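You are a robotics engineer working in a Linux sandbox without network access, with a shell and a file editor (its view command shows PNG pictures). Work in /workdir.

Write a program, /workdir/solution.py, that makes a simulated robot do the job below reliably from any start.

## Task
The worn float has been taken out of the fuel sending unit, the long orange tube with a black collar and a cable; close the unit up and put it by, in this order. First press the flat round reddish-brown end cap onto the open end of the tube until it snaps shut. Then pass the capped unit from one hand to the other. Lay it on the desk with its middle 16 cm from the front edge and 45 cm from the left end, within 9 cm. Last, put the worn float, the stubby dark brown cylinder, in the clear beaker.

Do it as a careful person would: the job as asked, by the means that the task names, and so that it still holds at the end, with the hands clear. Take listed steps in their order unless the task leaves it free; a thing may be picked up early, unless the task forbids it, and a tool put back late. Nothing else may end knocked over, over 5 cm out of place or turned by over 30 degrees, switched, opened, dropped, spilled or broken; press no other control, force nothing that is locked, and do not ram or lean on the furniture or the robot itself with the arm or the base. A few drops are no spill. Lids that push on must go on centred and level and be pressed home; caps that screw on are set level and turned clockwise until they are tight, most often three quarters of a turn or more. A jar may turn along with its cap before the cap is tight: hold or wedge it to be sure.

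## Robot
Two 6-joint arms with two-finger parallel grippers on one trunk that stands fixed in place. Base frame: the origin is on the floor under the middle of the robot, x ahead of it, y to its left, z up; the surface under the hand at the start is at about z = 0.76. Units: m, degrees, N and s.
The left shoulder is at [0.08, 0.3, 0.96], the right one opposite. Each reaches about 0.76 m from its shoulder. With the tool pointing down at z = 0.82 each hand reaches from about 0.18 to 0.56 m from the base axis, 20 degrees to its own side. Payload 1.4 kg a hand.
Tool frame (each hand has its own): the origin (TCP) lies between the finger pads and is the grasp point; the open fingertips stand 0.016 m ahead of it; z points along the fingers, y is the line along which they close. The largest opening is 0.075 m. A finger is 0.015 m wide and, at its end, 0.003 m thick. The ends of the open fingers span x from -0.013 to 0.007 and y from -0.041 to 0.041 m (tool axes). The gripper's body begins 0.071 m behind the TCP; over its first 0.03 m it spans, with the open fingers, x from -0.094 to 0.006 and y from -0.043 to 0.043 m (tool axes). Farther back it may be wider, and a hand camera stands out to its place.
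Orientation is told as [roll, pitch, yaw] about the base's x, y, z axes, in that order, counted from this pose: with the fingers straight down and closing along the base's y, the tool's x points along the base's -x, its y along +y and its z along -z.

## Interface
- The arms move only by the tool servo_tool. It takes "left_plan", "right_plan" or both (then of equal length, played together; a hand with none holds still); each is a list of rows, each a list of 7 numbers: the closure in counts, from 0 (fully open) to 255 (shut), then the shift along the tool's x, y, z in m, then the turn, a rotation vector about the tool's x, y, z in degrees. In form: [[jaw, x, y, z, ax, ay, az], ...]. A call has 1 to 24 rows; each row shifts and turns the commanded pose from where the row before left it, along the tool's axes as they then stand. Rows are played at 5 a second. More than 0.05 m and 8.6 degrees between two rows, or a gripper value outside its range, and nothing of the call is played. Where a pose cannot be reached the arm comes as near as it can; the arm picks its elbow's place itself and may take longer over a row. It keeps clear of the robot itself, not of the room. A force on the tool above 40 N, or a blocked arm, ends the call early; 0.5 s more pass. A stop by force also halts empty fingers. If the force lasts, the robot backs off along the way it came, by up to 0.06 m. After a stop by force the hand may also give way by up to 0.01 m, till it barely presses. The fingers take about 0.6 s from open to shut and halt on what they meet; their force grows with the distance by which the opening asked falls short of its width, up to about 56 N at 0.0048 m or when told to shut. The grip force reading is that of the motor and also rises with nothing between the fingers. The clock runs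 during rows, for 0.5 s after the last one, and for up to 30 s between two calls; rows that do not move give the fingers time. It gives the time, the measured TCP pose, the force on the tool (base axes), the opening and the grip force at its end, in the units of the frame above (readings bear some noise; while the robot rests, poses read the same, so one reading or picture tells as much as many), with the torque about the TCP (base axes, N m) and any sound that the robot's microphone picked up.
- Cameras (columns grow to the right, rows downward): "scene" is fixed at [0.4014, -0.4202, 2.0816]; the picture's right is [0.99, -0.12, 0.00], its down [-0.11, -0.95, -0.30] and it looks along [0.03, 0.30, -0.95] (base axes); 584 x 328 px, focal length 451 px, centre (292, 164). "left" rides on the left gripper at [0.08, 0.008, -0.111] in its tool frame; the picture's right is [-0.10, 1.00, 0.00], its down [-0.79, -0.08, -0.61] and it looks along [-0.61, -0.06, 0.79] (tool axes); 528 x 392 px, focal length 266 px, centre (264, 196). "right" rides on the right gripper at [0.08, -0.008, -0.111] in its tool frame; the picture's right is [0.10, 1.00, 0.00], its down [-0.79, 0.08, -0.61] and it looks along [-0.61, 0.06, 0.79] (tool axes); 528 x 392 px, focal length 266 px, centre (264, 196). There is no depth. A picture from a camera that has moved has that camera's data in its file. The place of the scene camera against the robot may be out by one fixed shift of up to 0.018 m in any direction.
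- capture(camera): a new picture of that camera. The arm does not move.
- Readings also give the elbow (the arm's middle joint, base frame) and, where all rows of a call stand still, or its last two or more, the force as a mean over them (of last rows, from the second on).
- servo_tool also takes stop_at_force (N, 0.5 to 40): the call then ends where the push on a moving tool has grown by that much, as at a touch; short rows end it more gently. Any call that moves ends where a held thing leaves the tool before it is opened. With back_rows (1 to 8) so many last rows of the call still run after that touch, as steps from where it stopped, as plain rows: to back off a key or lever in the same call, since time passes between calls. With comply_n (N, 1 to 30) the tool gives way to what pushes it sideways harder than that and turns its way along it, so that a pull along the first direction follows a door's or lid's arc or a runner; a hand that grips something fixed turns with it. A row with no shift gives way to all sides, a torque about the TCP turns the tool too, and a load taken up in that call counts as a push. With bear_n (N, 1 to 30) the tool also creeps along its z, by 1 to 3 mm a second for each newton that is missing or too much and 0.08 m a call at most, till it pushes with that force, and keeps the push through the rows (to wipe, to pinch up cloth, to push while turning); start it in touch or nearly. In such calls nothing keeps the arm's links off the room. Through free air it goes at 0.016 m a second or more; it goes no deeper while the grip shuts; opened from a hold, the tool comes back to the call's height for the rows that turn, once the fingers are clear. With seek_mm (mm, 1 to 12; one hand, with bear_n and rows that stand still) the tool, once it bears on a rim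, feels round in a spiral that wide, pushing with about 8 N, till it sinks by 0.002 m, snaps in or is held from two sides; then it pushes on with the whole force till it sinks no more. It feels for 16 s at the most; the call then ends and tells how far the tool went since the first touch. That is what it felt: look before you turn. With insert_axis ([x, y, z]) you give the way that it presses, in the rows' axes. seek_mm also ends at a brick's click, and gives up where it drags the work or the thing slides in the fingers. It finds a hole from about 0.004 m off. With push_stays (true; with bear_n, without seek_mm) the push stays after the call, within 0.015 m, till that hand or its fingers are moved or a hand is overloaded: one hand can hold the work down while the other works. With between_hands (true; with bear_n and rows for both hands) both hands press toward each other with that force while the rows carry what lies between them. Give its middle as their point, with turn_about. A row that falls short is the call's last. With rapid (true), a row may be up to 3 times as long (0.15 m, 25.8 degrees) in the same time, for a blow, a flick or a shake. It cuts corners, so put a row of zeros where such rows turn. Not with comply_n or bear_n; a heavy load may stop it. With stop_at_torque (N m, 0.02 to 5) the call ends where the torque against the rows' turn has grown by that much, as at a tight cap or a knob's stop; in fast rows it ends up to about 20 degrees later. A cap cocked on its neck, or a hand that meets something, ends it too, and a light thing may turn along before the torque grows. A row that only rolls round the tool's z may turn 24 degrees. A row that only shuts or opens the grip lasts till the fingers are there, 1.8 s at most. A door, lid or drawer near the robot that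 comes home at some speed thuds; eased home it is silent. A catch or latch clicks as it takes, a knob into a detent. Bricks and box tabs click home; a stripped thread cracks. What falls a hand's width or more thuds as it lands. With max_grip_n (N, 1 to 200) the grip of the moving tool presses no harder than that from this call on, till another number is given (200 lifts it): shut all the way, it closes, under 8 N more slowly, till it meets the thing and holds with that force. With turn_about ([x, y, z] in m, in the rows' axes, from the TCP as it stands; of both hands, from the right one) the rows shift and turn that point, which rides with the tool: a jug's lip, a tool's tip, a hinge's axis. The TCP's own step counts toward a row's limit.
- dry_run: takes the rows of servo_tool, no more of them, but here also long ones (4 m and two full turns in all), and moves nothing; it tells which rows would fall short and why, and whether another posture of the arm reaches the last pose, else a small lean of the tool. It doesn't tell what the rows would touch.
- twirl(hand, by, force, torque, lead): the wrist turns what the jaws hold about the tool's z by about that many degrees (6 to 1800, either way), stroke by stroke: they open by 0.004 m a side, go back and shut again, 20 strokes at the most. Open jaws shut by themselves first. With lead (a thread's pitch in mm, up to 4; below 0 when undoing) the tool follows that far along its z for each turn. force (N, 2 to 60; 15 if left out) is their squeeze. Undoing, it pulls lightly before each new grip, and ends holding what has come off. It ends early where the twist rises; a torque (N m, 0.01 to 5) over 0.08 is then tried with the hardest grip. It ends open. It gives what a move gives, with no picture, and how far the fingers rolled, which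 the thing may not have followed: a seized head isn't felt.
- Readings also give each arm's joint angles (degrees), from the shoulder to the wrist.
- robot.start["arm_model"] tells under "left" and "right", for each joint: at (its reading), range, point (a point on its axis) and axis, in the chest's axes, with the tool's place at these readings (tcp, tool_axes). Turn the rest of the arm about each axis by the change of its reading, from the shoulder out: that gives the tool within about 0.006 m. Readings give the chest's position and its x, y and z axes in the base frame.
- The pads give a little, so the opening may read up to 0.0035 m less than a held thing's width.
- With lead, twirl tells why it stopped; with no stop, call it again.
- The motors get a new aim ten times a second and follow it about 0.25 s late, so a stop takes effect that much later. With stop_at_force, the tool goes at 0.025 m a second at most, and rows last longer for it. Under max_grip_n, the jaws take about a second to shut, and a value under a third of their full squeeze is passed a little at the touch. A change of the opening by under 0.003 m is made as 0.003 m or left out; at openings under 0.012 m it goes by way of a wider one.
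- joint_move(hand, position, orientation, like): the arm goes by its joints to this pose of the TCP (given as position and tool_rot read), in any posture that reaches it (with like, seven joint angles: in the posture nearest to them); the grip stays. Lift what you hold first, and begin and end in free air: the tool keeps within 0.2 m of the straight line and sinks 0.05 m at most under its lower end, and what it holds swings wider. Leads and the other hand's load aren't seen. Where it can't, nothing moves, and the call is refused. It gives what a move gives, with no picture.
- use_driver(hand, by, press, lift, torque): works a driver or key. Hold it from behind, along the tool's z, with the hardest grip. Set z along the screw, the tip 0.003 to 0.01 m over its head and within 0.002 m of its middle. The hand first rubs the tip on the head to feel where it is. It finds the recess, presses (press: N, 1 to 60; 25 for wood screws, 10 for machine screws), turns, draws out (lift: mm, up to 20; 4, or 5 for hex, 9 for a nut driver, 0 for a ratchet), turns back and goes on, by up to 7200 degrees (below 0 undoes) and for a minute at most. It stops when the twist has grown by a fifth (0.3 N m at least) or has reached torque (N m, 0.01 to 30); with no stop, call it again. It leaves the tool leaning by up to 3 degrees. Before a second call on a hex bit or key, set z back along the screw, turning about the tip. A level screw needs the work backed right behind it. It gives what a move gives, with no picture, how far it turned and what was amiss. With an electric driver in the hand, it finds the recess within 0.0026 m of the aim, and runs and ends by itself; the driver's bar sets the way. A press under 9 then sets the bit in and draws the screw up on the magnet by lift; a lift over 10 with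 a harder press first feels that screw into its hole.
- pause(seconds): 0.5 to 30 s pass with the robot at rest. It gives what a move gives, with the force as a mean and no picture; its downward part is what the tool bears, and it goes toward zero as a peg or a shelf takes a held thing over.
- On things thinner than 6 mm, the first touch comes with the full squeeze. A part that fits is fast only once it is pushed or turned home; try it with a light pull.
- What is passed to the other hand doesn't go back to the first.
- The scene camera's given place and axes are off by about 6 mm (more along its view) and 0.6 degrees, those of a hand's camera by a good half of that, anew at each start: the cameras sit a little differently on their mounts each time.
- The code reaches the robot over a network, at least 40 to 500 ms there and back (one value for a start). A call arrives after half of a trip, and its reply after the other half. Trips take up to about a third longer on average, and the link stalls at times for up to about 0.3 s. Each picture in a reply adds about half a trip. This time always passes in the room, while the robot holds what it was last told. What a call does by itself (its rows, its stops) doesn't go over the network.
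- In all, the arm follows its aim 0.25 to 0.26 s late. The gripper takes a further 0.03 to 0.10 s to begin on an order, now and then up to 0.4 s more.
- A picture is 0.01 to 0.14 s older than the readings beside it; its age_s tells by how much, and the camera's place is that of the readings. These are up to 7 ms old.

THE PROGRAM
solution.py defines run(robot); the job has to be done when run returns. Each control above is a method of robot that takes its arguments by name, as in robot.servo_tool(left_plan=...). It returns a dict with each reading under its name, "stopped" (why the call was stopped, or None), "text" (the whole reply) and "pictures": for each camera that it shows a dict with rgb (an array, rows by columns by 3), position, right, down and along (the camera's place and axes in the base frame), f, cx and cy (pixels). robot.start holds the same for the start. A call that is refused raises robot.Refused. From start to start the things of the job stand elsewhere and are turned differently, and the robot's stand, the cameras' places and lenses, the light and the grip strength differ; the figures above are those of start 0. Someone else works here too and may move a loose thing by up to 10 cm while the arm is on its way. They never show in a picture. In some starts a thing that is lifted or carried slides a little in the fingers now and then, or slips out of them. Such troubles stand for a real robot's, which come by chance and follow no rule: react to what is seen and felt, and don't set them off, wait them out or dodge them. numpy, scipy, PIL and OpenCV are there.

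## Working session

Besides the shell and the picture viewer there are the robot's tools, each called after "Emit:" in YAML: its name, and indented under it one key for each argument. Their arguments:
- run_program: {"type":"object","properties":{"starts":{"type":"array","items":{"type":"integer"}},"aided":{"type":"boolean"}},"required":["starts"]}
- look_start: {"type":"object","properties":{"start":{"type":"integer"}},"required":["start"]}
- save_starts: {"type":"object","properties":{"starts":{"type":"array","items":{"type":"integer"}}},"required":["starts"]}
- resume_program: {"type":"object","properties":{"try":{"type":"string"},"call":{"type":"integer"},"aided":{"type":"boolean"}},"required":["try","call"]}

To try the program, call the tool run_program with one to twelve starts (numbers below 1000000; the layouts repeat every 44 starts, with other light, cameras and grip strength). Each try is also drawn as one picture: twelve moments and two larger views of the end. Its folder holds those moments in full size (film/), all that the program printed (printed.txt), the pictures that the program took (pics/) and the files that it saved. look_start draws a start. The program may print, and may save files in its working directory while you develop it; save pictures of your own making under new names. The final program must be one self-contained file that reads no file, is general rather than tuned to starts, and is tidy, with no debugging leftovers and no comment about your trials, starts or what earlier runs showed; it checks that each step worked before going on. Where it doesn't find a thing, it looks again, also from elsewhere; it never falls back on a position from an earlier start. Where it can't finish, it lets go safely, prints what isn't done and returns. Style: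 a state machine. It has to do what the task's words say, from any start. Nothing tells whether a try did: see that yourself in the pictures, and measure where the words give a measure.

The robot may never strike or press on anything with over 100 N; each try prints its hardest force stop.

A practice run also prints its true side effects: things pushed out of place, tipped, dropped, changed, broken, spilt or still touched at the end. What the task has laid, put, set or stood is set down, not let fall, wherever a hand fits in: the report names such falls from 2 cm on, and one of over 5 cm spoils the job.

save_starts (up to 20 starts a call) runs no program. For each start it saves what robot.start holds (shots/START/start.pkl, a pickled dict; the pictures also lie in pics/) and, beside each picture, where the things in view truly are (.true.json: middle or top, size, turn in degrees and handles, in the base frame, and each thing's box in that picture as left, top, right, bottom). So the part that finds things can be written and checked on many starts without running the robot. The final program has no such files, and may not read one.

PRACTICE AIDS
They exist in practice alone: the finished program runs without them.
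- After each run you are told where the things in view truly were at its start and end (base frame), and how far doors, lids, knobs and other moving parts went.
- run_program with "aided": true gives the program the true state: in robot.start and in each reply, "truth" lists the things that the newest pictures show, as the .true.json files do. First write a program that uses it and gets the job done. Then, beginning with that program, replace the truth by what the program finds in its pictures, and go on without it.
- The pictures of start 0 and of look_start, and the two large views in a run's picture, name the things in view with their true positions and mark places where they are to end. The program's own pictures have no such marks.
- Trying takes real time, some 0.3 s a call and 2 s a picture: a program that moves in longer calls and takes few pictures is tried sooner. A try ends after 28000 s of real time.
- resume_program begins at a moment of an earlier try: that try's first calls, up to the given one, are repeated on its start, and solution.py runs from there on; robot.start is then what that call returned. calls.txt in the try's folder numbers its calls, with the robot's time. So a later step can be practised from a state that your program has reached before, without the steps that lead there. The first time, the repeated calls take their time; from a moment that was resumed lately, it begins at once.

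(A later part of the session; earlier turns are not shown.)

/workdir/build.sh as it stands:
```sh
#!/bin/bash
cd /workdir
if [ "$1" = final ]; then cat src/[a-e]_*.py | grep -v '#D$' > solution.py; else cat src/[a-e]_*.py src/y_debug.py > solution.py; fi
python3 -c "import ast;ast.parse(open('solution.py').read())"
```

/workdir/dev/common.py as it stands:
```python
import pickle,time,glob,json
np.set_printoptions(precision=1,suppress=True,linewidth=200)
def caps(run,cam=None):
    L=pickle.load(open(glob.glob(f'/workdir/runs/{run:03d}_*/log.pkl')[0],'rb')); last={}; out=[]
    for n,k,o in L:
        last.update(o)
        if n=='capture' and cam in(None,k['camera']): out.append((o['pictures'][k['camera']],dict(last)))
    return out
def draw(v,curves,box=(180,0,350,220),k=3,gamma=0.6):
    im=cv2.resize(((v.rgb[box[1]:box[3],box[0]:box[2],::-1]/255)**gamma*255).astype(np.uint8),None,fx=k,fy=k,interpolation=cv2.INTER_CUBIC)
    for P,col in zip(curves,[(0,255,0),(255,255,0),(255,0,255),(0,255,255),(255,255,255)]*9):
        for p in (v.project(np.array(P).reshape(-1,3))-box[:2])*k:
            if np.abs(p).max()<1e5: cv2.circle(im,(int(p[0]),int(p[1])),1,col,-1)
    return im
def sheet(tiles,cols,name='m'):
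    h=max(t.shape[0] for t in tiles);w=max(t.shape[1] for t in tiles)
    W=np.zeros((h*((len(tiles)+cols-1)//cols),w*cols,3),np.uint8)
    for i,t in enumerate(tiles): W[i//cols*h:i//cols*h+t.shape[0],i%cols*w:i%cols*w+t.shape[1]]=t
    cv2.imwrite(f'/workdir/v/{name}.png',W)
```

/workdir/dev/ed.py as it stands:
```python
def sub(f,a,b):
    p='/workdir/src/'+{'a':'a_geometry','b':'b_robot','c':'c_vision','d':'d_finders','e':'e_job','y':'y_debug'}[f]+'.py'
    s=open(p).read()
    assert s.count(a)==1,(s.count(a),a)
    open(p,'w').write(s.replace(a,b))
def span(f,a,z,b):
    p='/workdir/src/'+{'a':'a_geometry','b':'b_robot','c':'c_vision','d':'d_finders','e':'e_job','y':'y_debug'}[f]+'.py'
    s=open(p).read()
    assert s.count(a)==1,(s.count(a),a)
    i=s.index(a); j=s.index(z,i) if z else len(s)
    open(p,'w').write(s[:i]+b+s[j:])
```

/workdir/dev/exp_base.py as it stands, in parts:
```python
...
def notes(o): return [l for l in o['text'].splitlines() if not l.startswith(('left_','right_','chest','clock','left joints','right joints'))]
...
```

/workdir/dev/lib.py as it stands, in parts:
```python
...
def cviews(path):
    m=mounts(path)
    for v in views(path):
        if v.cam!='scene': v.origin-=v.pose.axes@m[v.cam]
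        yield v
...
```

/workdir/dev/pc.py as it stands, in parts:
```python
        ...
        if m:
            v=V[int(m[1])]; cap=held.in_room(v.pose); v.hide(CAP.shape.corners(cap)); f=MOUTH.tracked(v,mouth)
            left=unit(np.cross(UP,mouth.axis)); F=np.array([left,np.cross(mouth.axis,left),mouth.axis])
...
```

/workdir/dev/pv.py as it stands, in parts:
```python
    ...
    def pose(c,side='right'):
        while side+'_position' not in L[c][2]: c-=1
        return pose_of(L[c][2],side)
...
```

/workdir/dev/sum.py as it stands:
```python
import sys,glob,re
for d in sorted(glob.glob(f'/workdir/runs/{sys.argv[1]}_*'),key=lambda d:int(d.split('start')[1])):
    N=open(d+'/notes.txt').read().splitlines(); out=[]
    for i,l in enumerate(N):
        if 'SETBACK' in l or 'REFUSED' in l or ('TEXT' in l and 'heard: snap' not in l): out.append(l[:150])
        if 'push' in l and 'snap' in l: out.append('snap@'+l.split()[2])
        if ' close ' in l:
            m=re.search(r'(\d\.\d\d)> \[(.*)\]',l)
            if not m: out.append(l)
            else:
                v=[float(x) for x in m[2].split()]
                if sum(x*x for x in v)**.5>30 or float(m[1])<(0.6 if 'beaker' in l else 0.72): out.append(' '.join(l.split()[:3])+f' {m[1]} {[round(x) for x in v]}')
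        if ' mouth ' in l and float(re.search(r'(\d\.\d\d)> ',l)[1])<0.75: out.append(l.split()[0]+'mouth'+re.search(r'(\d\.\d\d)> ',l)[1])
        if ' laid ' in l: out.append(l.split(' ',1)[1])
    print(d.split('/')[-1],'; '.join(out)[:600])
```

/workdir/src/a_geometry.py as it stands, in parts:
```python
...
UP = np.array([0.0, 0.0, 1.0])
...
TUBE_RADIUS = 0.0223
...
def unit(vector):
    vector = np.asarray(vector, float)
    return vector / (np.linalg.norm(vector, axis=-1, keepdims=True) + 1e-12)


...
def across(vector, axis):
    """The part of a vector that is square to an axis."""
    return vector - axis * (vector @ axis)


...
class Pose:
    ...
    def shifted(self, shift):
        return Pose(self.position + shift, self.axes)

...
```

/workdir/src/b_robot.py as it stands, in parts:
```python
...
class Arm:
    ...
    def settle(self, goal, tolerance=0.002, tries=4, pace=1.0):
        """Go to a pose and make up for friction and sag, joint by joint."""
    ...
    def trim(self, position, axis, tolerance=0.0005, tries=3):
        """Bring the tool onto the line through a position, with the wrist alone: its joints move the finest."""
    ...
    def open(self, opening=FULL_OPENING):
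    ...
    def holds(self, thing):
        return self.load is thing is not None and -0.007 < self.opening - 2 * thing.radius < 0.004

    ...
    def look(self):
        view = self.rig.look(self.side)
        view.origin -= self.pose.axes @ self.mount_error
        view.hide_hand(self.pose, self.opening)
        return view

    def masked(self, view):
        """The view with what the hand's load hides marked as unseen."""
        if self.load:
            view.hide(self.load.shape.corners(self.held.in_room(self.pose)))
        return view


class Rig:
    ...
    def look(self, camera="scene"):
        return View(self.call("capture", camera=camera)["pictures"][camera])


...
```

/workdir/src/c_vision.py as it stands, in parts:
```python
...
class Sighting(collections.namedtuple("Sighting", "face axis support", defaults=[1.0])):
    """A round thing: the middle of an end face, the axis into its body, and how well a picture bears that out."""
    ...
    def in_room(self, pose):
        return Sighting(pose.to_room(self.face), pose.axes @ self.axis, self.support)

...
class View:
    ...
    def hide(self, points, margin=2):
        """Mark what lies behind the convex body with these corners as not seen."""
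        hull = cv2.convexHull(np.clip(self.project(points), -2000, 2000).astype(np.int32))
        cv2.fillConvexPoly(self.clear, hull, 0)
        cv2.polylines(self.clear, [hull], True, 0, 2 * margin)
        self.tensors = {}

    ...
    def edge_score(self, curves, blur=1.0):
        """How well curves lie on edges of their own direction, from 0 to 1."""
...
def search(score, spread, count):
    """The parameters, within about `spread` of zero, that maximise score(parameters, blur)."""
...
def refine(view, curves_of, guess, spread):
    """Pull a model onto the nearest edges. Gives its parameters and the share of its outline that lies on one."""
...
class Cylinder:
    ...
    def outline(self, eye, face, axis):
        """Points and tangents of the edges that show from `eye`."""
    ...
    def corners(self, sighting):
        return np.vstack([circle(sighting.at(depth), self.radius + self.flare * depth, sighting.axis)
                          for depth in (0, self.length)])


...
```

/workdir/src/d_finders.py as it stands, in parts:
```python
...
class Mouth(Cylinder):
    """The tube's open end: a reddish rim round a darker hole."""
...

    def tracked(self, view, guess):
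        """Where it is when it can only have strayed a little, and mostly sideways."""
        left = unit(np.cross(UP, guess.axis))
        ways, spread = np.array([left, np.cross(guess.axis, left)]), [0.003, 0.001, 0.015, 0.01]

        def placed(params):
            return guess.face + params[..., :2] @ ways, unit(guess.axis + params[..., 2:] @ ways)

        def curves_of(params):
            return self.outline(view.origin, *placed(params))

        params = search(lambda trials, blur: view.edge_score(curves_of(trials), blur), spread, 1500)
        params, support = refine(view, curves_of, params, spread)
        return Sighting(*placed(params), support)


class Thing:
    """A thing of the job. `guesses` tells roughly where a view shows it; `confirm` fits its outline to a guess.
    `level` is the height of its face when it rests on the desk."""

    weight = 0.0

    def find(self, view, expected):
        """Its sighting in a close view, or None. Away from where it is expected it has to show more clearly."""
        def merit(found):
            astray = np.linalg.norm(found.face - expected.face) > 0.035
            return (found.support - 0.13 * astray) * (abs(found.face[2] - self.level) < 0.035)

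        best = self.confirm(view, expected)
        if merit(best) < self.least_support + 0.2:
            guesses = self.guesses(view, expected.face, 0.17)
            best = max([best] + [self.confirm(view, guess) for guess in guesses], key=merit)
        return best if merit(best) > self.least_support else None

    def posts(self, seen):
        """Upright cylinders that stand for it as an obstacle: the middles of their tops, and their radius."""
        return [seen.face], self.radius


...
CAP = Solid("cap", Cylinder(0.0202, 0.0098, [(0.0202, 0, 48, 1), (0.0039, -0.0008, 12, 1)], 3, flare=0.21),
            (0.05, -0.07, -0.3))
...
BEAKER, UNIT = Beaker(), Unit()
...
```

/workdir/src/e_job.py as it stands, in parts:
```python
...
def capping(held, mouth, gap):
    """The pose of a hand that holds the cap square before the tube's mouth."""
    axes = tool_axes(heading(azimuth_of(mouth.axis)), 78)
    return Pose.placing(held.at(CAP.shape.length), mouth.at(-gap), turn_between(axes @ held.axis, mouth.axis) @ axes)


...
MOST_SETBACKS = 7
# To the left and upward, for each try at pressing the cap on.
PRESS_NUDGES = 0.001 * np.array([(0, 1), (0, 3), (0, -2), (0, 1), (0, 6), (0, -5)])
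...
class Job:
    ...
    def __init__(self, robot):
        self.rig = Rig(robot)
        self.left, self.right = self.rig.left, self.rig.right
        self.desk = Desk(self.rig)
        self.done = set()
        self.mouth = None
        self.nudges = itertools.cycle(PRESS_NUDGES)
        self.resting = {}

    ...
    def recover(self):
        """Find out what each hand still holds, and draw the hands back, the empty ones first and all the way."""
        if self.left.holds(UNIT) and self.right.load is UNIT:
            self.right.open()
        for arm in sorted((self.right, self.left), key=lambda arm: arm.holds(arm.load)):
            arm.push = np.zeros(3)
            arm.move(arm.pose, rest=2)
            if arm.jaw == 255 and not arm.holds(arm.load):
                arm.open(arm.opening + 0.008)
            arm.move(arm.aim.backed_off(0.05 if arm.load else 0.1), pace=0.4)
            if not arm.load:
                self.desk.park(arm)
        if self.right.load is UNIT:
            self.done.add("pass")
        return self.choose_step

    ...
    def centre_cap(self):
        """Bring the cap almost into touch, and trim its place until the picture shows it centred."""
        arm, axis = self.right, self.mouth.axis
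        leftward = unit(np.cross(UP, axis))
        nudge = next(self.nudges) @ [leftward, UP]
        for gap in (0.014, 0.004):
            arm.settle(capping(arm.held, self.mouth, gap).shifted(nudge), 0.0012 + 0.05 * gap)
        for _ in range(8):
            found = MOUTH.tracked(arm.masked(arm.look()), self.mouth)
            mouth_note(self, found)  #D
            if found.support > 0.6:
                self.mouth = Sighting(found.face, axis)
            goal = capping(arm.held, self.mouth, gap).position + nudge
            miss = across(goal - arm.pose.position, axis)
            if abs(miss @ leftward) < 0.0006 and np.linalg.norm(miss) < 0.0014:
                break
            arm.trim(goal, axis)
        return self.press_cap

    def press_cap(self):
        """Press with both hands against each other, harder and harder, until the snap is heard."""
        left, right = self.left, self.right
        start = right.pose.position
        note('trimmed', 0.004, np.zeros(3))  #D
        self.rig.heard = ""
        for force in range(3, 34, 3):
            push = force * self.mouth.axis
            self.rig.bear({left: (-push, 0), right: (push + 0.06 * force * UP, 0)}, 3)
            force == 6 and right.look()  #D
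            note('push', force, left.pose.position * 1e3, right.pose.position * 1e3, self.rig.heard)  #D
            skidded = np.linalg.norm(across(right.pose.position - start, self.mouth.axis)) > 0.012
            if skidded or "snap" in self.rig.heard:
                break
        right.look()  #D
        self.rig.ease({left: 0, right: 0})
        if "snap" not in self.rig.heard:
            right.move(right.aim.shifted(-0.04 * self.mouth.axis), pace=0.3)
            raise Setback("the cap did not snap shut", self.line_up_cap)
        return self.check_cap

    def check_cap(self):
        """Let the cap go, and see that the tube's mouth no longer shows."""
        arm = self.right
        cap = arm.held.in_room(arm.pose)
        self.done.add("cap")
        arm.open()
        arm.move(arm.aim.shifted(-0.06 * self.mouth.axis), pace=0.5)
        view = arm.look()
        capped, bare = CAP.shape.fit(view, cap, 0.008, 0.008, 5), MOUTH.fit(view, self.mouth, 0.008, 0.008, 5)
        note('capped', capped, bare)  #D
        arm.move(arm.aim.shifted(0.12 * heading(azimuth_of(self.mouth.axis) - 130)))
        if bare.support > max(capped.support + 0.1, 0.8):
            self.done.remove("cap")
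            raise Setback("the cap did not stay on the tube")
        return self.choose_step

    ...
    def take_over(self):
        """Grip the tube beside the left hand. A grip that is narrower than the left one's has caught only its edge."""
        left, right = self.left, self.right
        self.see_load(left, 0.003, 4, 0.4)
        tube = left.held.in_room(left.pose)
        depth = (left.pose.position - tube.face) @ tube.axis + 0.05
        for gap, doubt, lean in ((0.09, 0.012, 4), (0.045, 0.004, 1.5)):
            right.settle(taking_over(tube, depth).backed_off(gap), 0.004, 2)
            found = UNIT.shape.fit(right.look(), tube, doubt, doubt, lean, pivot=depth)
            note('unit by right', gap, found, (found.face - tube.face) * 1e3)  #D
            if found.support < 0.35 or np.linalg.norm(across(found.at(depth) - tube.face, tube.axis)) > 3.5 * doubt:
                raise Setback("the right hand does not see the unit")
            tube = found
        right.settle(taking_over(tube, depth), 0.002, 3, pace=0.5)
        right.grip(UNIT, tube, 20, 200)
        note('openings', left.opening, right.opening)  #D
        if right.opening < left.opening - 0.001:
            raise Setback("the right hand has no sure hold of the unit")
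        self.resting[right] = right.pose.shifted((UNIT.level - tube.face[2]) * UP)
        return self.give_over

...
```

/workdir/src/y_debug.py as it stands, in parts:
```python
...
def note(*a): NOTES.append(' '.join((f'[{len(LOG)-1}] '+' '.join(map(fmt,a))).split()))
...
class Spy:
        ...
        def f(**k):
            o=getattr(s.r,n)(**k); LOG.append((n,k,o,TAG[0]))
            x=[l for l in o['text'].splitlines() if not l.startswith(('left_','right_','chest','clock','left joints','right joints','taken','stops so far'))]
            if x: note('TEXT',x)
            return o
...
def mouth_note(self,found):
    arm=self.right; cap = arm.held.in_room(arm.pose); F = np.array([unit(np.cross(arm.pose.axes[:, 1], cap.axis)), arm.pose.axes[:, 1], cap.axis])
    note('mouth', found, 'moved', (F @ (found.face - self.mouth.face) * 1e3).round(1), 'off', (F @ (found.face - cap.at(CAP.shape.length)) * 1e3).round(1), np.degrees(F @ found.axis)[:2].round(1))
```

View /workdir/v/m.png

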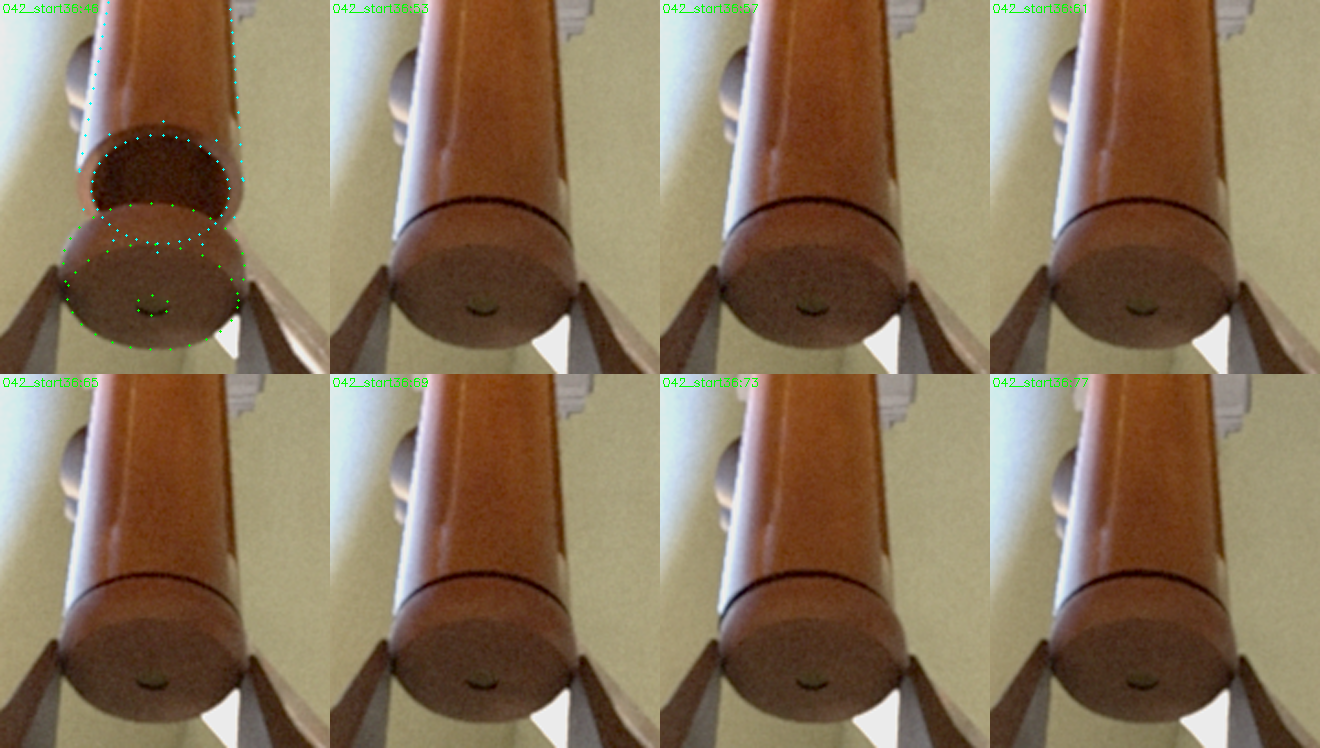

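```bash
cd /workdir && cat > dev/tk.py <<'E'
exec(open('/workdir/dev/lib.py').read())
import sys,re
def vec(s): return np.array(s.split(),float)
RIM = Mouth(TUBE_RADIUS, 0.10, [(TUBE_RADIUS, 0, 30, 0.35)], 26, far_end=False)
for d in sorted(sum([glob.glob(f'/workdir/runs/{a}') for a in sys.argv[1:]],[])):
    r=d.split('/')[-1]; N=open(d+'/notes.txt').read().splitlines(); V={v.call:v for v in cviews(r)}; line=''
    for l in N:
        if 'STATE' in l: st=l.split()[-1]
        m=re.search(r'cap in right \S+ <\[(.*?)\] \[(.*?)\] (.*?)>',l)
        if m and float(m[3])>0.7: held=Sighting(vec(m[1])/1e3,unit(vec(m[2])))
        m=re.search(r'\[(\d+)\] mouth <\[(.*?)\] \[(.*?)\] (.*?)>',l)
        if m:
            s=Sighting(vec(m[2])/1e3,unit(vec(m[3])),float(m[4]))
            if st=='line_up_cap': A=cur=s; line=r[:4]+r[9:]; n=0
            elif n<4:
                n+=1
                v=V[int(m[1])]; cap=held.in_room(v.pose); v.hide(CAP.shape.corners(cap),1); f=RIM.tracked(v,cur)
                left=unit(np.cross(UP,A.axis)); F=np.array([left,np.cross(A.axis,left)])
                line+=f' | old{(F@(s.face-A.face)*1e3).round(1)}{s.support:.2f} new{(F@(f.face-A.face)*1e3).round(1)}{f.support:.2f}'; cur=Sighting(f.face,A.axis)
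        if ('push' in l and 'snap' in l) or 'did not snap' in l: print(' '.join((('ok ' if 'push' in l else 'FAIL ')+line).split()))
E
python3 dev/tk.py '04[2-5]*'
```

```text
FAIL 042_30 | old[ 0. -3.]0.77 new[-0.1 -3.1]0.90 | old[ 0.1 -6.7]0.55 new[-0.6 -3. ]0.90
ok 042_30 | old[-0.4 -1.1]0.84 new[-0.5 2. ]0.99
ok 042_35 | old[-1.7 -1.7]0.60 new[-2.2 1.5]0.98 | old[-3.2 -1.9]0.74 new[-2.8 1.2]1.00 | old[-2. 0.1]0.96 new[-2.3 0.9]1.00 | old[-2.7 -1.9]0.69 new[-2.3 1.2]0.99
ok 042_36 | old[ 0.3 -1. ]0.95 new[-0. -1.2]0.92 | old[-0.6 -3.7]0.81 new[-0.7 -0. ]0.68 | old[-0.2 -4.2]0.84 new[-0.5 -0.2]0.67 | old[ 0.1 -4.5]0.83 new[-0.2 -0.6]0.65
FAIL 042_37 | old[ 0.5 -0. ]0.78 new[0.9 0. ]0.98 | old[-0.8 -3. ]0.64 new[0.3 0.2]0.97 | old[-1. -0.7]0.94 new[-0.6 0. ]0.97 | old[-0.7 -3. ]0.63 new[0.5 0.2]0.99
ok 042_37 | old[0.3 0.1]0.84 new[0.6 0.1]0.96 | old[0.5 0.2]0.78 new[0.8 0.3]0.98
ok 042_38 | old[ 2.3 -1. ]0.84 new[ 2.2 -1. ]0.99 | old[ 2.2 -0.8]0.98 new[ 2. -0.9]0.99
ok 042_39 | old[-0.5 -2.2]0.71 new[-0.9 -3.7]0.96 | old[ 0.4 -2.8]0.82 new[ 0.3 -3.9]0.95
ok 042_40 | old[ 1. -1.6]0.57 new[1.9 0.3]0.99
ok 042_41 | old[-1.3 -3.6]0.45 new[ 0.5 -0.6]0.91
ok 042_42 | old[ 0.4 -1.1]0.78 new[ 0.8 -1. ]0.96
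ok 042_43 | old[-2.4 -0.8]0.81 new[-1.5 2.2]0.87 | old[-3.2 -1.9]0.87 new[-2.6 1.3]0.91 | old[-3.7 -2.9]0.84 new[-3.1 0.3]0.94 | old[-4.5 -3.5]0.82 new[-3.8 -0.3]0.94
ok 043_36 | old[ 0.2 -1.7]0.73 new[ 0.3 -1.6]0.98 | old[-0.8 -2.3]0.66 new[-0.6 -1.9]0.98 | old[-0.8 -2.3]0.69 new[-0.6 -1.8]0.98
ok 043_38 | old[ 1.1 -0.8]0.94 new[ 1. -0.8]0.99 | old[ 1.4 -1.1]0.97 new[ 1.2 -1.1]0.99
FAIL 044_1 | old[ 1.2 -1.9]0.63 new[1.3 1.3]0.96 | old[ 0.8 -0.3]0.87 new[1.1 1.2]0.91
ok 044_1 | old[-0.4 -1.1]0.73 new[0. 1.9]0.95 | old[-1.5 -0.9]0.78 new[-1. 2.1]0.90
ok 044_2 | old[-1.4 -1.9]0.64 new[-0.1 1.2]0.99 | old[-0.6 0.3]0.98 new[-0.3 0.6]0.98 | old[-1.2 -2.2]0.83 new[-0.9 -2.2]0.99 | old[-2.2 -4.7]0.56 new[-0.9 -1.4]0.99
ok 044_3 | old[ 0.6 -0.2]1.00 new[ 0.7 -0.2]0.99 | old[ 0.8 -0.1]0.97 new[ 0.9 -0. ]0.98
FAIL 044_4 | old[-0.7 -1.9]0.62 new[0.1 1.2]0.99 | old[-1.9 -2.6]0.71 new[-1.3 0.5]0.96 | old[-1.8 -2.6]0.69 new[-1.2 0.5]0.99
ok 044_4 | old[-0.7 -1.8]0.66 new[-0.3 1.1]0.98 | old[-1.3 -2.1]0.67 new[-0.9 1.1]0.99 | old[-0.9 -2. ]0.75 new[-0.9 1.1]0.99 | old[-1.3 -2.1]0.63 new[-0.7 1. ]0.99
ok 045_1 | old[ 0.9 -1.3]0.78 new[1.1 1.5]0.95 | old[ 1.1 -1.8]0.71 new[1.2 1.3]0.95
ok 045_16 | old[ 1.2 -0.4]0.98 new[ 0.9 -0.2]0.99 | old[ 1.6 -0.4]0.98 new[ 1.4 -0.3]0.99
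FAIL 045_2 | old[3.1 0.6]0.98 new[3.4 0.6]0.99 | old[3. 0.9]0.87 new[3.2 0.9]0.99
FAIL 045_2 | old[ 0.2 -2.2]0.56 new[1.5 1. ]0.99
FAIL 045_2 | old[0.4 0.6]1.00 new[0.6 0.6]1.00
ok 045_2 | old[-0.4 -2.5]0.60 new[1. 0.6]1.00
FAIL 045_9 | old[1.1 0.6]0.66 new[1.2 2.3]0.99 | old[ 1.4 -1.3]0.68 new[1.5 1.9]0.98
ok 045_9 | old[ 0.9 -0.3]0.76 new[1.3 2.7]0.98 | old[ 0.7 -0.8]0.70 new[1. 2.1]0.95
```

```bash
cd /workdir && python3 - <<'E'
exec(open('dev/ed.py').read())
span('d','''    def tracked(self, view, guess):''','''class Thing:''','''
class TubeEnd(Cylinder):
    """What shows of the tube's open end when the cap hides the hole."""

    def tracked(self, view, guess):
        """Where it is when it can only have strayed a little, and mostly sideways."""
        left = unit(np.cross(UP, guess.axis))
        ways, spread = np.array([left, np.cross(guess.axis, left)]), [0.003, 0.001, 0.015, 0.01]

        def placed(params):
            return guess.face + params[..., :2] @ ways, unit(guess.axis + params[..., 2:] @ ways)

        def curves_of(params):
            return self.outline(view.origin, *placed(params))

        params = search(lambda trials, blur: view.edge_score(curves_of(trials), blur), spread, 1500)
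        params, support = refine(view, curves_of, params, spread)
        return Sighting(*placed(params), support)


''')
sub('d','''26, far_end=False)
''','''26, far_end=False)
TUBE_END = TubeEnd(TUBE_RADIUS, 0.10, [(TUBE_RADIUS, 0, 30, 0.35)], 26, far_end=False)
''')
span('e','''        """Bring the cap almost into touch''','''        return self.press_cap''','''        """Lead the cap into the mouth, trimming its place on the way until the picture shows it centred."""
        arm, axis, lift = self.right, self.mouth.axis, next(self.cap_lifts) * UP
        leftward = unit(np.cross(UP, axis))
        arm.settle(capping(arm.held, self.mouth, 0.014).shifted(lift))
        for gap, looks in ((0.005, 6), (0.002, 3)):
            arm.settle(capping(arm.held, self.mouth, gap).shifted(lift), 0.0012)
            for _ in range(looks):
                found = TUBE_END.tracked(arm.masked(arm.look()), self.mouth)
                mouth_note(self, found)  #D
                if found.support > 0.6:
                    self.mouth = Sighting(found.face, axis)
                goal = capping(arm.held, self.mouth, gap).position + lift
                miss = across(goal - arm.pose.position, axis)
                if abs(miss @ leftward) < 0.0007 and np.linalg.norm(miss) < 0.0016:
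                    break
                arm.trim(goal, axis)
''')
span('e','''# To the left and upward''','''STEPS =''','''# How far above the mouth the cap is aimed, for each try at pressing it on.
CAP_LIFTS = (0.001, 0.0025, 0.0, 0.004, 0.001, -0.002)
''')
sub('e','self.nudges = itertools.cycle(PRESS_NUDGES)','self.cap_lifts = itertools.cycle(CAP_LIFTS)')
E
sed -i 's/MOUTH.tracked/TUBE_END.tracked/' dev/pc.py; ./build.sh; python3 dev/lint.py
```

```text
undefined set()
unknown attrs []
unused defs ['truth']
unused globals ['RIG']
```

Emit:
run_program:
  starts: [2,200,201,202,203,204,205,206]

```text
start 2: the program ran to its end; ended at 182 s after 140 calls; force stops 0; side effects: none; picture: runs/046_start2/film.png
truly, at the start (base frame, m): fuel sending unit middle [0.444, 0.119, 0.794], turned -165.0 degrees; desk front top [0.381, -0.384, 0.76], turned -96.0 degrees; old sender float middle [0.321, -0.155, 0.775], turned 13.0 degrees; lab beaker middle [0.492, -0.364, 0.807], turned 54.0 degrees; sender end cap middle [0.406, -0.135, 0.765], turned -96.0 degrees; tester switch middle [0.629, -0.339, 0.814], turned to -10.0 degrees (shut -10.0, open 10.0); sender connector middle [0.343, 0.089, 0.767], turned 61.0 degrees; fuse holder cap middle [0.625, -0.38, 0.821], turned -96.0 degrees; test probe middle [0.57, -0.139, 0.768], turned 102.0 degrees; fuel gauge tester middle [0.658, -0.331, 0.795], turned -96.0 degrees; test probe middle [0.595, -0.15, 0.768], turned 98.0 degrees; sender cable middle [0.497, 0.031, 0.782]; fuse dish middle [0.634, -0.474, 0.77], turned -96.0 degrees; tester battery middle [0.705, -0.29, 0.796], turned -96.0 degrees; black lead plug middle [0.67, -0.109, 0.797], turned -76.0 degrees; multimeter dial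 middle [0.723, -0.111, 0.801], turned to 0.0 degrees (shut 0.0, open 135.0)
truly, at the end (base frame, m): fuel sending unit middle [0.443, -0.02, 0.795], turned -176.0 degrees; desk front top [0.381, -0.384, 0.76], turned -96.0 degrees; old sender float middle [0.496, -0.355, 0.779], turned -23.0 degrees; lab beaker middle [0.492, -0.364, 0.807], turned 54.0 degrees
truly, parts that move: tester switch turns from -10 (shut) to 10 (open) degrees: -10 at the start, -10 to -10 on the way, -10 at the end; multimeter dial turns from 0 (shut) to 135 (open) degrees: 0 at the start, 0 to 0 on the way, 0 at the end; connector latch turns from 0 (shut) to 14 (open) degrees: -0 at the start, -0 to -0 on the way, -0 at the end; monitor power key slides from 0 (shut) to 1 (open) mm: -0 at the start, -0 to -0 on the way, -0 at the end; caliper slider slides from 0 (shut) to 150 (open) mm: 0 at the start, 0 to 0 on the way, 0 at the end

start 200: the program ran to its end; ended at 194 s after 131 calls; force stops 0; side effects: none; picture: runs/046_start200/film.png
truly, at the start (base frame, m): fuel sending unit middle [0.428, 0.252, 0.794], turned -153.0 degrees; desk front top [0.473, -0.253, 0.76], turned -83.0 degrees; old sender float middle [0.346, -0.107, 0.775], turned -62.0 degrees; lab beaker middle [0.533, -0.252, 0.807], turned 42.0 degrees; sender connector middle [0.335, 0.201, 0.767], turned 73.0 degrees; connector latch middle [0.32, 0.19, 0.767], turned to -0.0 degrees (shut 0.0, open 14.0); sender cable middle [0.498, 0.177, 0.782]; sender end cap middle [0.444, -0.005, 0.765], turned -83.0 degrees; fuse holder cap middle [0.71, -0.197, 0.821], turned -83.0 degrees; tester switch middle [0.705, -0.157, 0.814], turned to -10.0 degrees (shut -10.0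, open 10.0); test probe middle [0.605, 0.026, 0.768], turned 114.0 degrees; one amp fuse middle [0.736, -0.262, 0.767], turned -88.0 degrees; fuse dish middle [0.739, -0.288, 0.77], turned -83.0 degrees; smoked five amp fuse middle [0.741, -0.31, 0.767], turned -83.0 degrees; fuel gauge tester middle [0.732, -0.142, 0.795], turned -83.0 degrees; test probe middle [0.632, 0.02, 0.768], turned 110.0 degrees
truly, at the end (base frame, m): fuel sending unit middle [0.467, 0.105, 0.795], turned 125.0 degrees; desk front top [0.473, -0.253, 0.76], turned -83.0 degrees; old sender float middle [0.528, -0.252, 0.779], turned -91.0 degrees; lab beaker middle [0.533, -0.252, 0.807], turned 42.0 degrees
truly, parts that move: connector latch turns from 0 (shut) to 14 (open) degrees: -0 at the start, -0 to -0 on the way, -0 at the end; tester switch turns from -10 (shut) to 10 (open) degrees: -10 at the start, -10 to -10 on the way, -10 at the end; multimeter dial turns from 0 (shut) to 135 (open) degrees: 0 at the start, 0 to 0 on the way, 0 at the end; fuel gauge needle turns from 0 (shut) to 100 (open) degrees: -0 at the start, -0 to -0 on the way, -0 at the end; caliper slider slides from 0 (shut) to 150 (open) mm: 0 at the start, 0 to 0 on the way, 0 at the end; keyboard tray slides from 0 (shut) to 280 (open) mm: 0 at the start, 0 to 0 on the way, 0 at the end; monitor power key slides from 0 (shut) to 1 (open) mm: -0 at the start, -0 to -0 on the way, -0 at the end

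start 201: the program ran to its end; ended at 213 s after 143 calls; force stops 0; side effects: none; picture: runs/046_start201/film.png
truly, at the start (base frame, m): fuel sending unit middle [0.489, 0.204, 0.794], turned -159.0 degrees; old sender float middle [0.498, -0.197, 0.775], turned 103.0 degrees; lab beaker middle [0.434, -0.274, 0.807], turned -161.0 degrees; sender connector middle [0.391, 0.164, 0.767], turned 67.0 degrees; connector latch middle [0.374, 0.155, 0.767], turned to -0.0 degrees (shut 0.0, open 14.0); sender cable middle [0.55, 0.122, 0.782]; sender end cap middle [0.476, -0.053, 0.765], turned -90.0 degrees; fuse holder cap middle [0.72, -0.273, 0.821], turned -90.0 degrees; fuel gauge tester middle [0.748, -0.221, 0.795], turned -90.0 degrees; fuse dish middle [0.738, -0.366, 0.77], turned -90.0 degrees; test probe middle [0.64, -0.04, 0.768], turned 108.0 degrees; test probe middle [0.666, -0.048, 0.768], turned 104.0 degrees; tester battery middle [0.79, -0.176, 0.796], turned -90.0 degrees
truly, at the end (base frame, m): fuel sending unit middle [0.499, 0.052, 0.794], turned -172.0 degrees; desk front top [0.478, -0.303, 0.76], turned -90.0 degrees; old sender float middle [0.435, -0.275, 0.779], turned 93.0 degrees; lab beaker middle [0.433, -0.274, 0.807], turned -161.0 degrees
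truly, parts that move: connector latch turns from 0 (shut) to 14 (open) degrees: -0 at the start, -0 to -0 on the way, -0 at the end; multimeter dial turns from 0 (shut) to 135 (open) degrees: 0 at the start, 0 to 0 on the way, 0 at the end; tester switch turns from -10 (shut) to 10 (open) degrees: -10 at the start, -10 to -10 on the way, -10 at the end

start 202: the program ran to its end; ended at 175 s after 139 calls; force stops 0; side effects: none; picture: runs/046_start202/film.png
truly, at the start (base frame, m): fuel sending unit middle [0.465, 0.251, 0.794], turned -158.0 degrees; desk front top [0.46, -0.256, 0.76], turned -89.0 degrees; old sender float middle [0.356, -0.153, 0.775], turned 84.0 degrees; lab beaker middle [0.568, -0.224, 0.807], turned -114.0 degrees; sender connector middle [0.368, 0.21, 0.767], turned 68.0 degrees; connector latch middle [0.351, 0.2, 0.767], turned to -0.0 degrees (shut 0.0, open 14.0); sender cable middle [0.527, 0.169, 0.782]; fuse holder cap middle [0.702, -0.224, 0.821], turned -89.0 degrees; sender end cap middle [0.456, -0.006, 0.765], turned -89.0 degrees; tester switch middle [0.701, -0.183, 0.814], turned to -10.0 degrees (shut -10.0, open 10.0); fuse dish middle [0.721, -0.316, 0.77], turned -89.0 degrees; smoked five amp fuse middle [0.722, -0.339, 0.767], turned -89.0 degrees; fuel gauge tester middle [0.729, -0.171, 0.795], turned -89.0 degrees; test probe middle [0.619, 0.009, 0.768], turned 109.0 degrees; test probe middle [0.645, 0.001, 0.768], turned 105.0 degrees; black lead plug middle [0.715, 0.051, 0.797], turned -69.0 degrees
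truly, at the end (base frame, m): fuel sending unit middle [0.492, 0.072, 0.795], turned 125.0 degrees; desk front top [0.46, -0.256, 0.76], turned -89.0 degrees; old sender float middle [0.565, -0.233, 0.779], turned 43.0 degrees; lab beaker middle [0.566, -0.225, 0.807], turned -113.0 degrees
truly, parts that move: connector latch turns from 0 (shut) to 14 (open) degrees: -0 at the start, -0 to -0 on the way, -0 at the end; tester switch turns from -10 (shut) to 10 (open) degrees: -10 at the start, -10 to -10 on the way, -10 at the end; multimeter dial turns from 0 (shut) to 135 (open) degrees: 0 at the start, 0 to 0 on the way, 0 at the end; fuel gauge needle turns from 0 (shut) to 100 (open) degrees: -0 at the start, -0 to -0 on the way, -0 at the end; monitor power key slides from 0 (shut) to 1 (open) mm: -0 at the start, -0 to -0 on the way, -0 at the end; keyboard tray slides from 0 (shut) to 280 (open) mm: 0 at the start, 0 to 0 on the way, 0 at the end

start 203: the program ran to its end; ended at 194 s after 146 calls; force stops 0; side effects: none; picture: runs/046_start203/film.png
truly, at the start (base frame, m): fuel sending unit middle [0.43, 0.28, 0.794], turned -153.0 degrees; desk front top [0.468, -0.226, 0.76], turned -84.0 degrees; old sender float middle [0.357, 0.009, 0.775], turned 143.0 degrees; lab beaker middle [0.417, -0.157, 0.807], turned -69.0 degrees; sender connector middle [0.337, 0.23, 0.767], turned 73.0 degrees; connector latch middle [0.321, 0.219, 0.767], turned to -0.0 degrees (shut 0.0, open 14.0); sender cable middle [0.499, 0.203, 0.782]; sender end cap middle [0.443, 0.023, 0.765], turned -84.0 degrees; test probe middle [0.604, 0.051, 0.768], turned 114.0 degrees; test probe middle [0.631, 0.045, 0.768], turned 109.0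 degrees; five amp fuse middle [0.733, -0.263, 0.767], turned -79.0 degrees; fuse dish middle [0.733, -0.264, 0.77], turned -84.0 degrees; one amp fuse middle [0.731, -0.239, 0.767], turned -89.0 degrees; fifteen amp fuse middle [0.739, -0.274, 0.767], turned -89.0 degrees; one amp fuse middle [0.736, -0.251, 0.767], turned -84.0 degrees; black lead plug middle [0.696, 0.101, 0.797], turned -64.0 degrees
truly, at the end (base frame, m): fuel sending unit middle [0.449, 0.121, 0.794], turned -163.0 degrees; desk front top [0.468, -0.226, 0.76], turned -84.0 degrees; old sender float middle [0.41, -0.151, 0.779], turned 111.0 degrees; lab beaker middle [0.417, -0.156, 0.807], turned -66.0 degrees; sender end cap middle [0.253, 0.13, 0.779], turned -91.0 degrees
truly, parts that move: connector latch turns from 0 (shut) to 14 (open) degrees: -0 at the start, -0 to -0 on the way, -0 at the end; multimeter dial turns from 0 (shut) to 135 (open) degrees: 0 at the start, 0 to 0 on the way, 0 at the end; tester switch turns from -10 (shut) to 10 (open) degrees: -10 at the start, -10 to -10 on the way, -10 at the end; fuel gauge needle turns from 0 (shut) to 100 (open) degrees: -0 at the start, -0 to -0 on the way, -0 at the end; caliper slider slides from 0 (shut) to 150 (open) mm: 0 at the start, 0 to 0 on the way, 0 at the end

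start 204: the program ran to its end; ended at 185 s after 130 calls; force stops 0; side effects: none; picture: runs/046_start204/film.png
truly, at the start (base frame, m): fuel sending unit middle [0.437, 0.202, 0.794], turned -158.0 degrees; desk front top [0.43, -0.305, 0.76], turned -89.0 degrees; old sender float middle [0.385, -0.172, 0.775], turned 113.0 degrees; lab beaker middle [0.438, -0.246, 0.807], turned -8.0 degrees; sender connector middle [0.34, 0.161, 0.767], turned 68.0 degrees; connector latch middle [0.323, 0.151, 0.767], turned to -0.0 degrees (shut 0.0, open 14.0); sender cable middle [0.499, 0.12, 0.782]; sender end cap middle [0.427, -0.055, 0.765], turned -89.0 degrees; fuse holder cap middle [0.672, -0.274, 0.821], turned -89.0 degrees; tester switch middle [0.671, -0.233, 0.814], turned to -10.0 degrees (shut -10.0, open 10.0); fuel gauge tester middle [0.7, -0.222, 0.795], turned -89.0 degrees; fuse dish middle [0.691, -0.367, 0.77], turned -89.0 degrees; test probe middle [0.59, -0.041, 0.768], turned 109.0 degrees; test probe middle [0.616, -0.049, 0.768], turned 104.0 degrees; tester battery middle [0.741, -0.176, 0.796], turned -89.0 degrees; red lead plug middle [0.705, -0.031, 0.797], turned -69.0 degrees
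truly, at the end (base frame, m): fuel sending unit middle [0.462, 0.036, 0.795], turned 133.0 degrees; desk front top [0.43, -0.305, 0.76], turned -89.0 degrees; old sender float middle [0.432, -0.254, 0.779], turned -133.0 degrees; lab beaker middle [0.437, -0.245, 0.807], turned -8.0 degrees
truly, parts that move: connector latch turns from 0 (shut) to 14 (open) degrees: -0 at the start, -0 to -0 on the way, -0 at the end; tester switch turns from -10 (shut) to 10 (open) degrees: -10 at the start, -10 to -10 on the way, -10 at the end; multimeter dial turns from 0 (shut) to 135 (open) degrees: 0 at the start, 0 to 0 on the way, 0 at the end; fuel gauge needle turns from 0 (shut) to 100 (open) degrees: -0 at the start, -0 to -0 on the way, -0 at the end; caliper slider slides from 0 (shut) to 150 (open) mm: 0 at the start, 0 to 0 on the way, 0 at the end

start 205: the program ran to its end; ended at 186 s after 132 calls; force stops 0; side effects: none; picture: runs/046_start205/film.png
truly, at the start (base frame, m): fuel sending unit middle [0.471, 0.135, 0.794], turned -164.0 degrees; desk front top [0.419, -0.369, 0.76], turned -94.0 degrees; old sender float middle [0.355, -0.21, 0.775], turned 58.0 degrees; lab beaker middle [0.521, -0.382, 0.807], turned -171.0 degrees; sender end cap middle [0.438, -0.12, 0.765], turned -94.0 degrees; sender connector middle [0.37, 0.103, 0.767], turned 62.0 degrees; connector latch middle [0.353, 0.095, 0.767], turned to -0.0 degrees (shut 0.0, open 14.0); tester switch middle [0.665, -0.319, 0.814], turned to -10.0 degrees (shut -10.0, open 10.0); fuse holder cap middle [0.662, -0.359, 0.821], turned -94.0 degrees; sender cable middle [0.525, 0.048, 0.782]; test probe middle [0.602, -0.12, 0.768], turned 103.0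 degrees; fuel gauge tester middle [0.694, -0.31, 0.795], turned -94.0 degrees; test probe middle [0.627, -0.131, 0.768], turned 99.0 degrees; fuse dish middle [0.673, -0.454, 0.77], turned -94.0 degrees; smoked five amp fuse middle [0.671, -0.476, 0.767], turned -94.0 degrees; tester battery middle [0.74, -0.268, 0.796], turned -94.0 degrees
truly, at the end (base frame, m): fuel sending unit middle [0.48, -0.014, 0.795], turned 113.0 degrees; desk front top [0.419, -0.369, 0.76], turned -94.0 degrees; old sender float middle [0.513, -0.38, 0.779], turned 35.0 degrees; lab beaker middle [0.521, -0.38, 0.807], turned -167.0 degrees
truly, parts that move: connector latch turns from 0 (shut) to 14 (open) degrees: -0 at the start, -0 to -0 on the way, -0 at the end; tester switch turns from -10 (shut) to 10 (open) degrees: -10 at the start, -10 to -10 on the way, -10 at the end; multimeter dial turns from 0 (shut) to 135 (open) degrees: 0 at the start, 0 to 0 on the way, 0 at the end; monitor power key slides from 0 (shut) to 1 (open) mm: -0 at the start, -0 to -0 on the way, -0 at the end; keyboard tray slides from 0 (shut) to 280 (open) mm: 0 at the start, 0 to 0 on the way, 0 at the end

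start 206: the program ran to its end; ended at 207 s after 131 calls; force stops 0; side effects: none; picture: runs/046_start206/film.png
truly, at the start (base frame, m): fuel sending unit middle [0.49, 0.201, 0.794], turned -158.0 degrees; desk front top [0.49, -0.306, 0.76], turned -88.0 degrees; old sender float middle [0.383, -0.149, 0.775], turned -153.0 degrees; lab beaker middle [0.5, -0.186, 0.807], turned -121.0 degrees; sender connector middle [0.394, 0.158, 0.767], turned 68.0 degrees; connector latch middle [0.377, 0.149, 0.767], turned to -0.0 degrees (shut 0.0, open 14.0); sender cable middle [0.553, 0.12, 0.782]; sender end cap middle [0.484, -0.056, 0.765], turned -88.0 degrees; fuse holder cap middle [0.732, -0.272, 0.821], turned -88.0 degrees; fuel gauge tester middle [0.759, -0.219, 0.795], turned -88.0 degrees; fuse dish middle [0.752, -0.364, 0.77], turned -88.0 degrees; test probe middle [0.647, -0.04, 0.768], turned 109.0 degrees; test probe middle [0.673, -0.048, 0.768], turned 105.0 degrees; tester battery middle [0.8, -0.173, 0.796], turned -88.0 degrees
truly, at the end (base frame, m): fuel sending unit middle [0.506, 0.075, 0.792], turned 100.0 degrees; desk front top [0.49, -0.306, 0.76], turned -88.0 degrees; lab beaker middle [0.499, -0.187, 0.807], turned -121.0 degrees
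truly, parts that move: connector latch turns from 0 (shut) to 14 (open) degrees: -0 at the start, -0 to -0 on the way, -0 at the end; multimeter dial turns from 0 (shut) to 135 (open) degrees: 0 at the start, 0 to 0 on the way, 0 at the end; tester switch turns from -10 (shut) to 10 (open) degrees: -10 at the start, -10 to -10 on the way, -10 at the end; keyboard tray slides from 0 (shut) to 280 (open) mm: 0 at the start, 0 to 0 on the way, 0 at the end
```

```bash
cd /workdir && python3 dev/sum.py 046; python3 dev/pv.py '046*'; grep -h openings runs/046*/notes.txt; ls runs/046_start206; cat dev/judge.py
```

```text
046_start2 snap@15; laid [ 2.1 9.7 33. ]; laid [ 2. 9.7 33.3]
046_start200 snap@18; laid [ 4.4 6.7 31.4]; laid [ 4.4 6.7 31.3]
046_start201 snap@18; laid [-8.9 0.8 33.7]; laid [-8.9 0.8 33.8]
046_start202 snap@18; laid [ 11.1 -24.5 29.7]; laid [ 11.2 -24.5 29.6]
046_start203 snap@21; laid [-14.5 -6.7 34.6]; laid [-14.5 -6.7 34.7]
046_start204 snap@15; laid [ 5.1 -11.8 33.1]; laid [ 5. -11.8 33.2]
046_start205 snap@18; laid [ 1.9 12.3 34.6]; laid [ 1.9 12.3 34.3]
046_start206 snap@18; laid [-4.4 25.2 29.7]; laid [-4.7 25.2 30. ]
ok   046_2 A [-1.2 -0.7 -2.1] B [-0.7 -0.1 -2. ] C [-0.7 -0.1 -2. ] 0.99 capmv [ 1.5 -0.4  0.6] mouthmv [ 0.3  2.  -3.9]
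ok   046_204 A [ 1.  -0.5 -3.4] B [ 0.6  0.1 -3.3] C [ 0.6  0.1 -3.3] 1.0 capmv [ 0.5 -0.8  1.8] mouthmv [ 0.7  1.5 -3. ]
ok   046_203 A [ 0.3 -0.3 -2.2] B [-0.1  0.2 -2.2] C [-0.1  0.2 -2.2] 0.99 capmv [1.5 0.1 0.5] mouthmv [ 0.5  2.3 -4. ]
ok   046_206 A [ 0.5  0.2 -2.2] B [ 0.8 -0.1 -2.2] C [ 0.8 -0.1 -2.2] 0.98 capmv [ 0.7 -0.6  0.8] mouthmv [ 1.4  1.2 -3.9]
ok   046_202 A [-0.3  0.4 -2.5] B [ 0.5 -0.4 -2.5] C [ 0.5 -0.4 -2.5] 0.99 capmv [0.9 0.6 1.1] mouthmv [ 0.4  2.4 -2.9]
ok   046_201 A [ 2.3  0.5 -2.7] B [-0.1  0.7 -2.7] C [-0.1  0.7 -2.7] 0.97 capmv [ 1.3 -1.5  1.2] mouthmv [ 1.   0.9 -3.6]
ok   046_200 A [ 2.4  0.8 -2.4] B [-0.1  0.9 -2.4] C [-0.1  0.9 -2.4] 0.99 capmv [ 1.5 -0.6  1.4] mouthmv [ 1.   1.7 -3.6]
ok   046_205 A [ 1.7  1.9 -2.1] B [ 0.4  1.5 -2.1] C [ 0.4  1.5 -2.1] 0.94 capmv [ 0.6 -1.4  2. ] mouthmv [ 0.9  0.7 -3.8]
[87] openings 0.0426 0.0432
[81] openings 0.0418 0.043
[94] openings 0.043 0.043
[93] openings 0.0429 0.0432
[96] openings 0.0422 0.0429
[81] openings 0.0429 0.0431
[87] openings 0.0423 0.0432
[85] openings 0.0425 0.0432
calls.txt
film
film.png
fits.pkl
log.pkl
notes.txt
pics
printed.txt
solution.py
import sys,numpy as np
# judge.py  deskx desky yaw unitx unity ...
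a=np.array(sys.argv[1:],float).reshape(-1,5)
for x,y,w,ux,uy in a:
    h=lambda d:np.array([np.cos(np.radians(d)),np.sin(np.radians(d))])
    print(round(float(np.linalg.norm([x,y]-0.35*h(w)+0.028*h(w+90)-[ux,uy])),3),end=' ')
```

View /workdir/runs/046_start206/film.png

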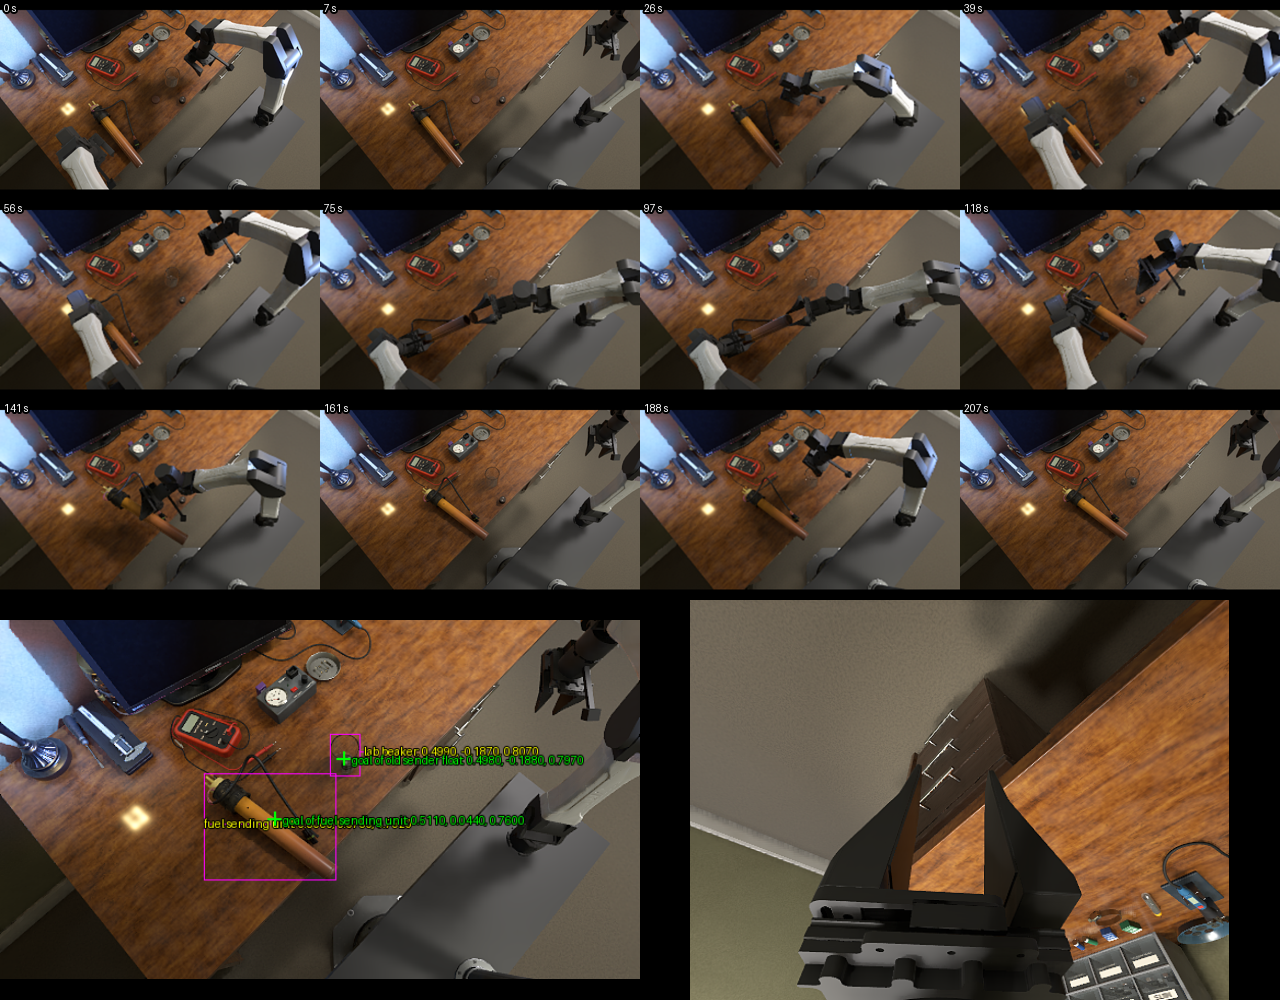

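```bash
cd /workdir && python3 - <<'E'
exec(open('dev/ed.py').read())
sub('e','''        self.rig.heard = ""
''','')
sub('e','''        self.done.add("cap")
        arm.open()''','''        self.done.add("cap")
        self.rig.heard = ""
        arm.open()''')
sub('e','''        if self.left.holds(UNIT) and self.right.load is UNIT:
''','''        if self.right.load is CAP and "snap" in self.rig.heard:
            return self.check_cap
        if self.left.holds(UNIT) and self.right.load is UNIT:
''')
sub('e','''        tube = left.held.in_room(left.pose)
''','''        tube, width = left.held.in_room(left.pose), left.opening
''')
sub('e','if right.opening < left.opening - 0.001:','if right.opening < width - 0.001:')
sub('e',"note('openings', left.opening","note('openings', width, left.opening")
E
./build.sh; python3 dev/lint.py
```

```text
undefined set()
unknown attrs []
unused defs ['truth']
unused globals ['RIG']
```

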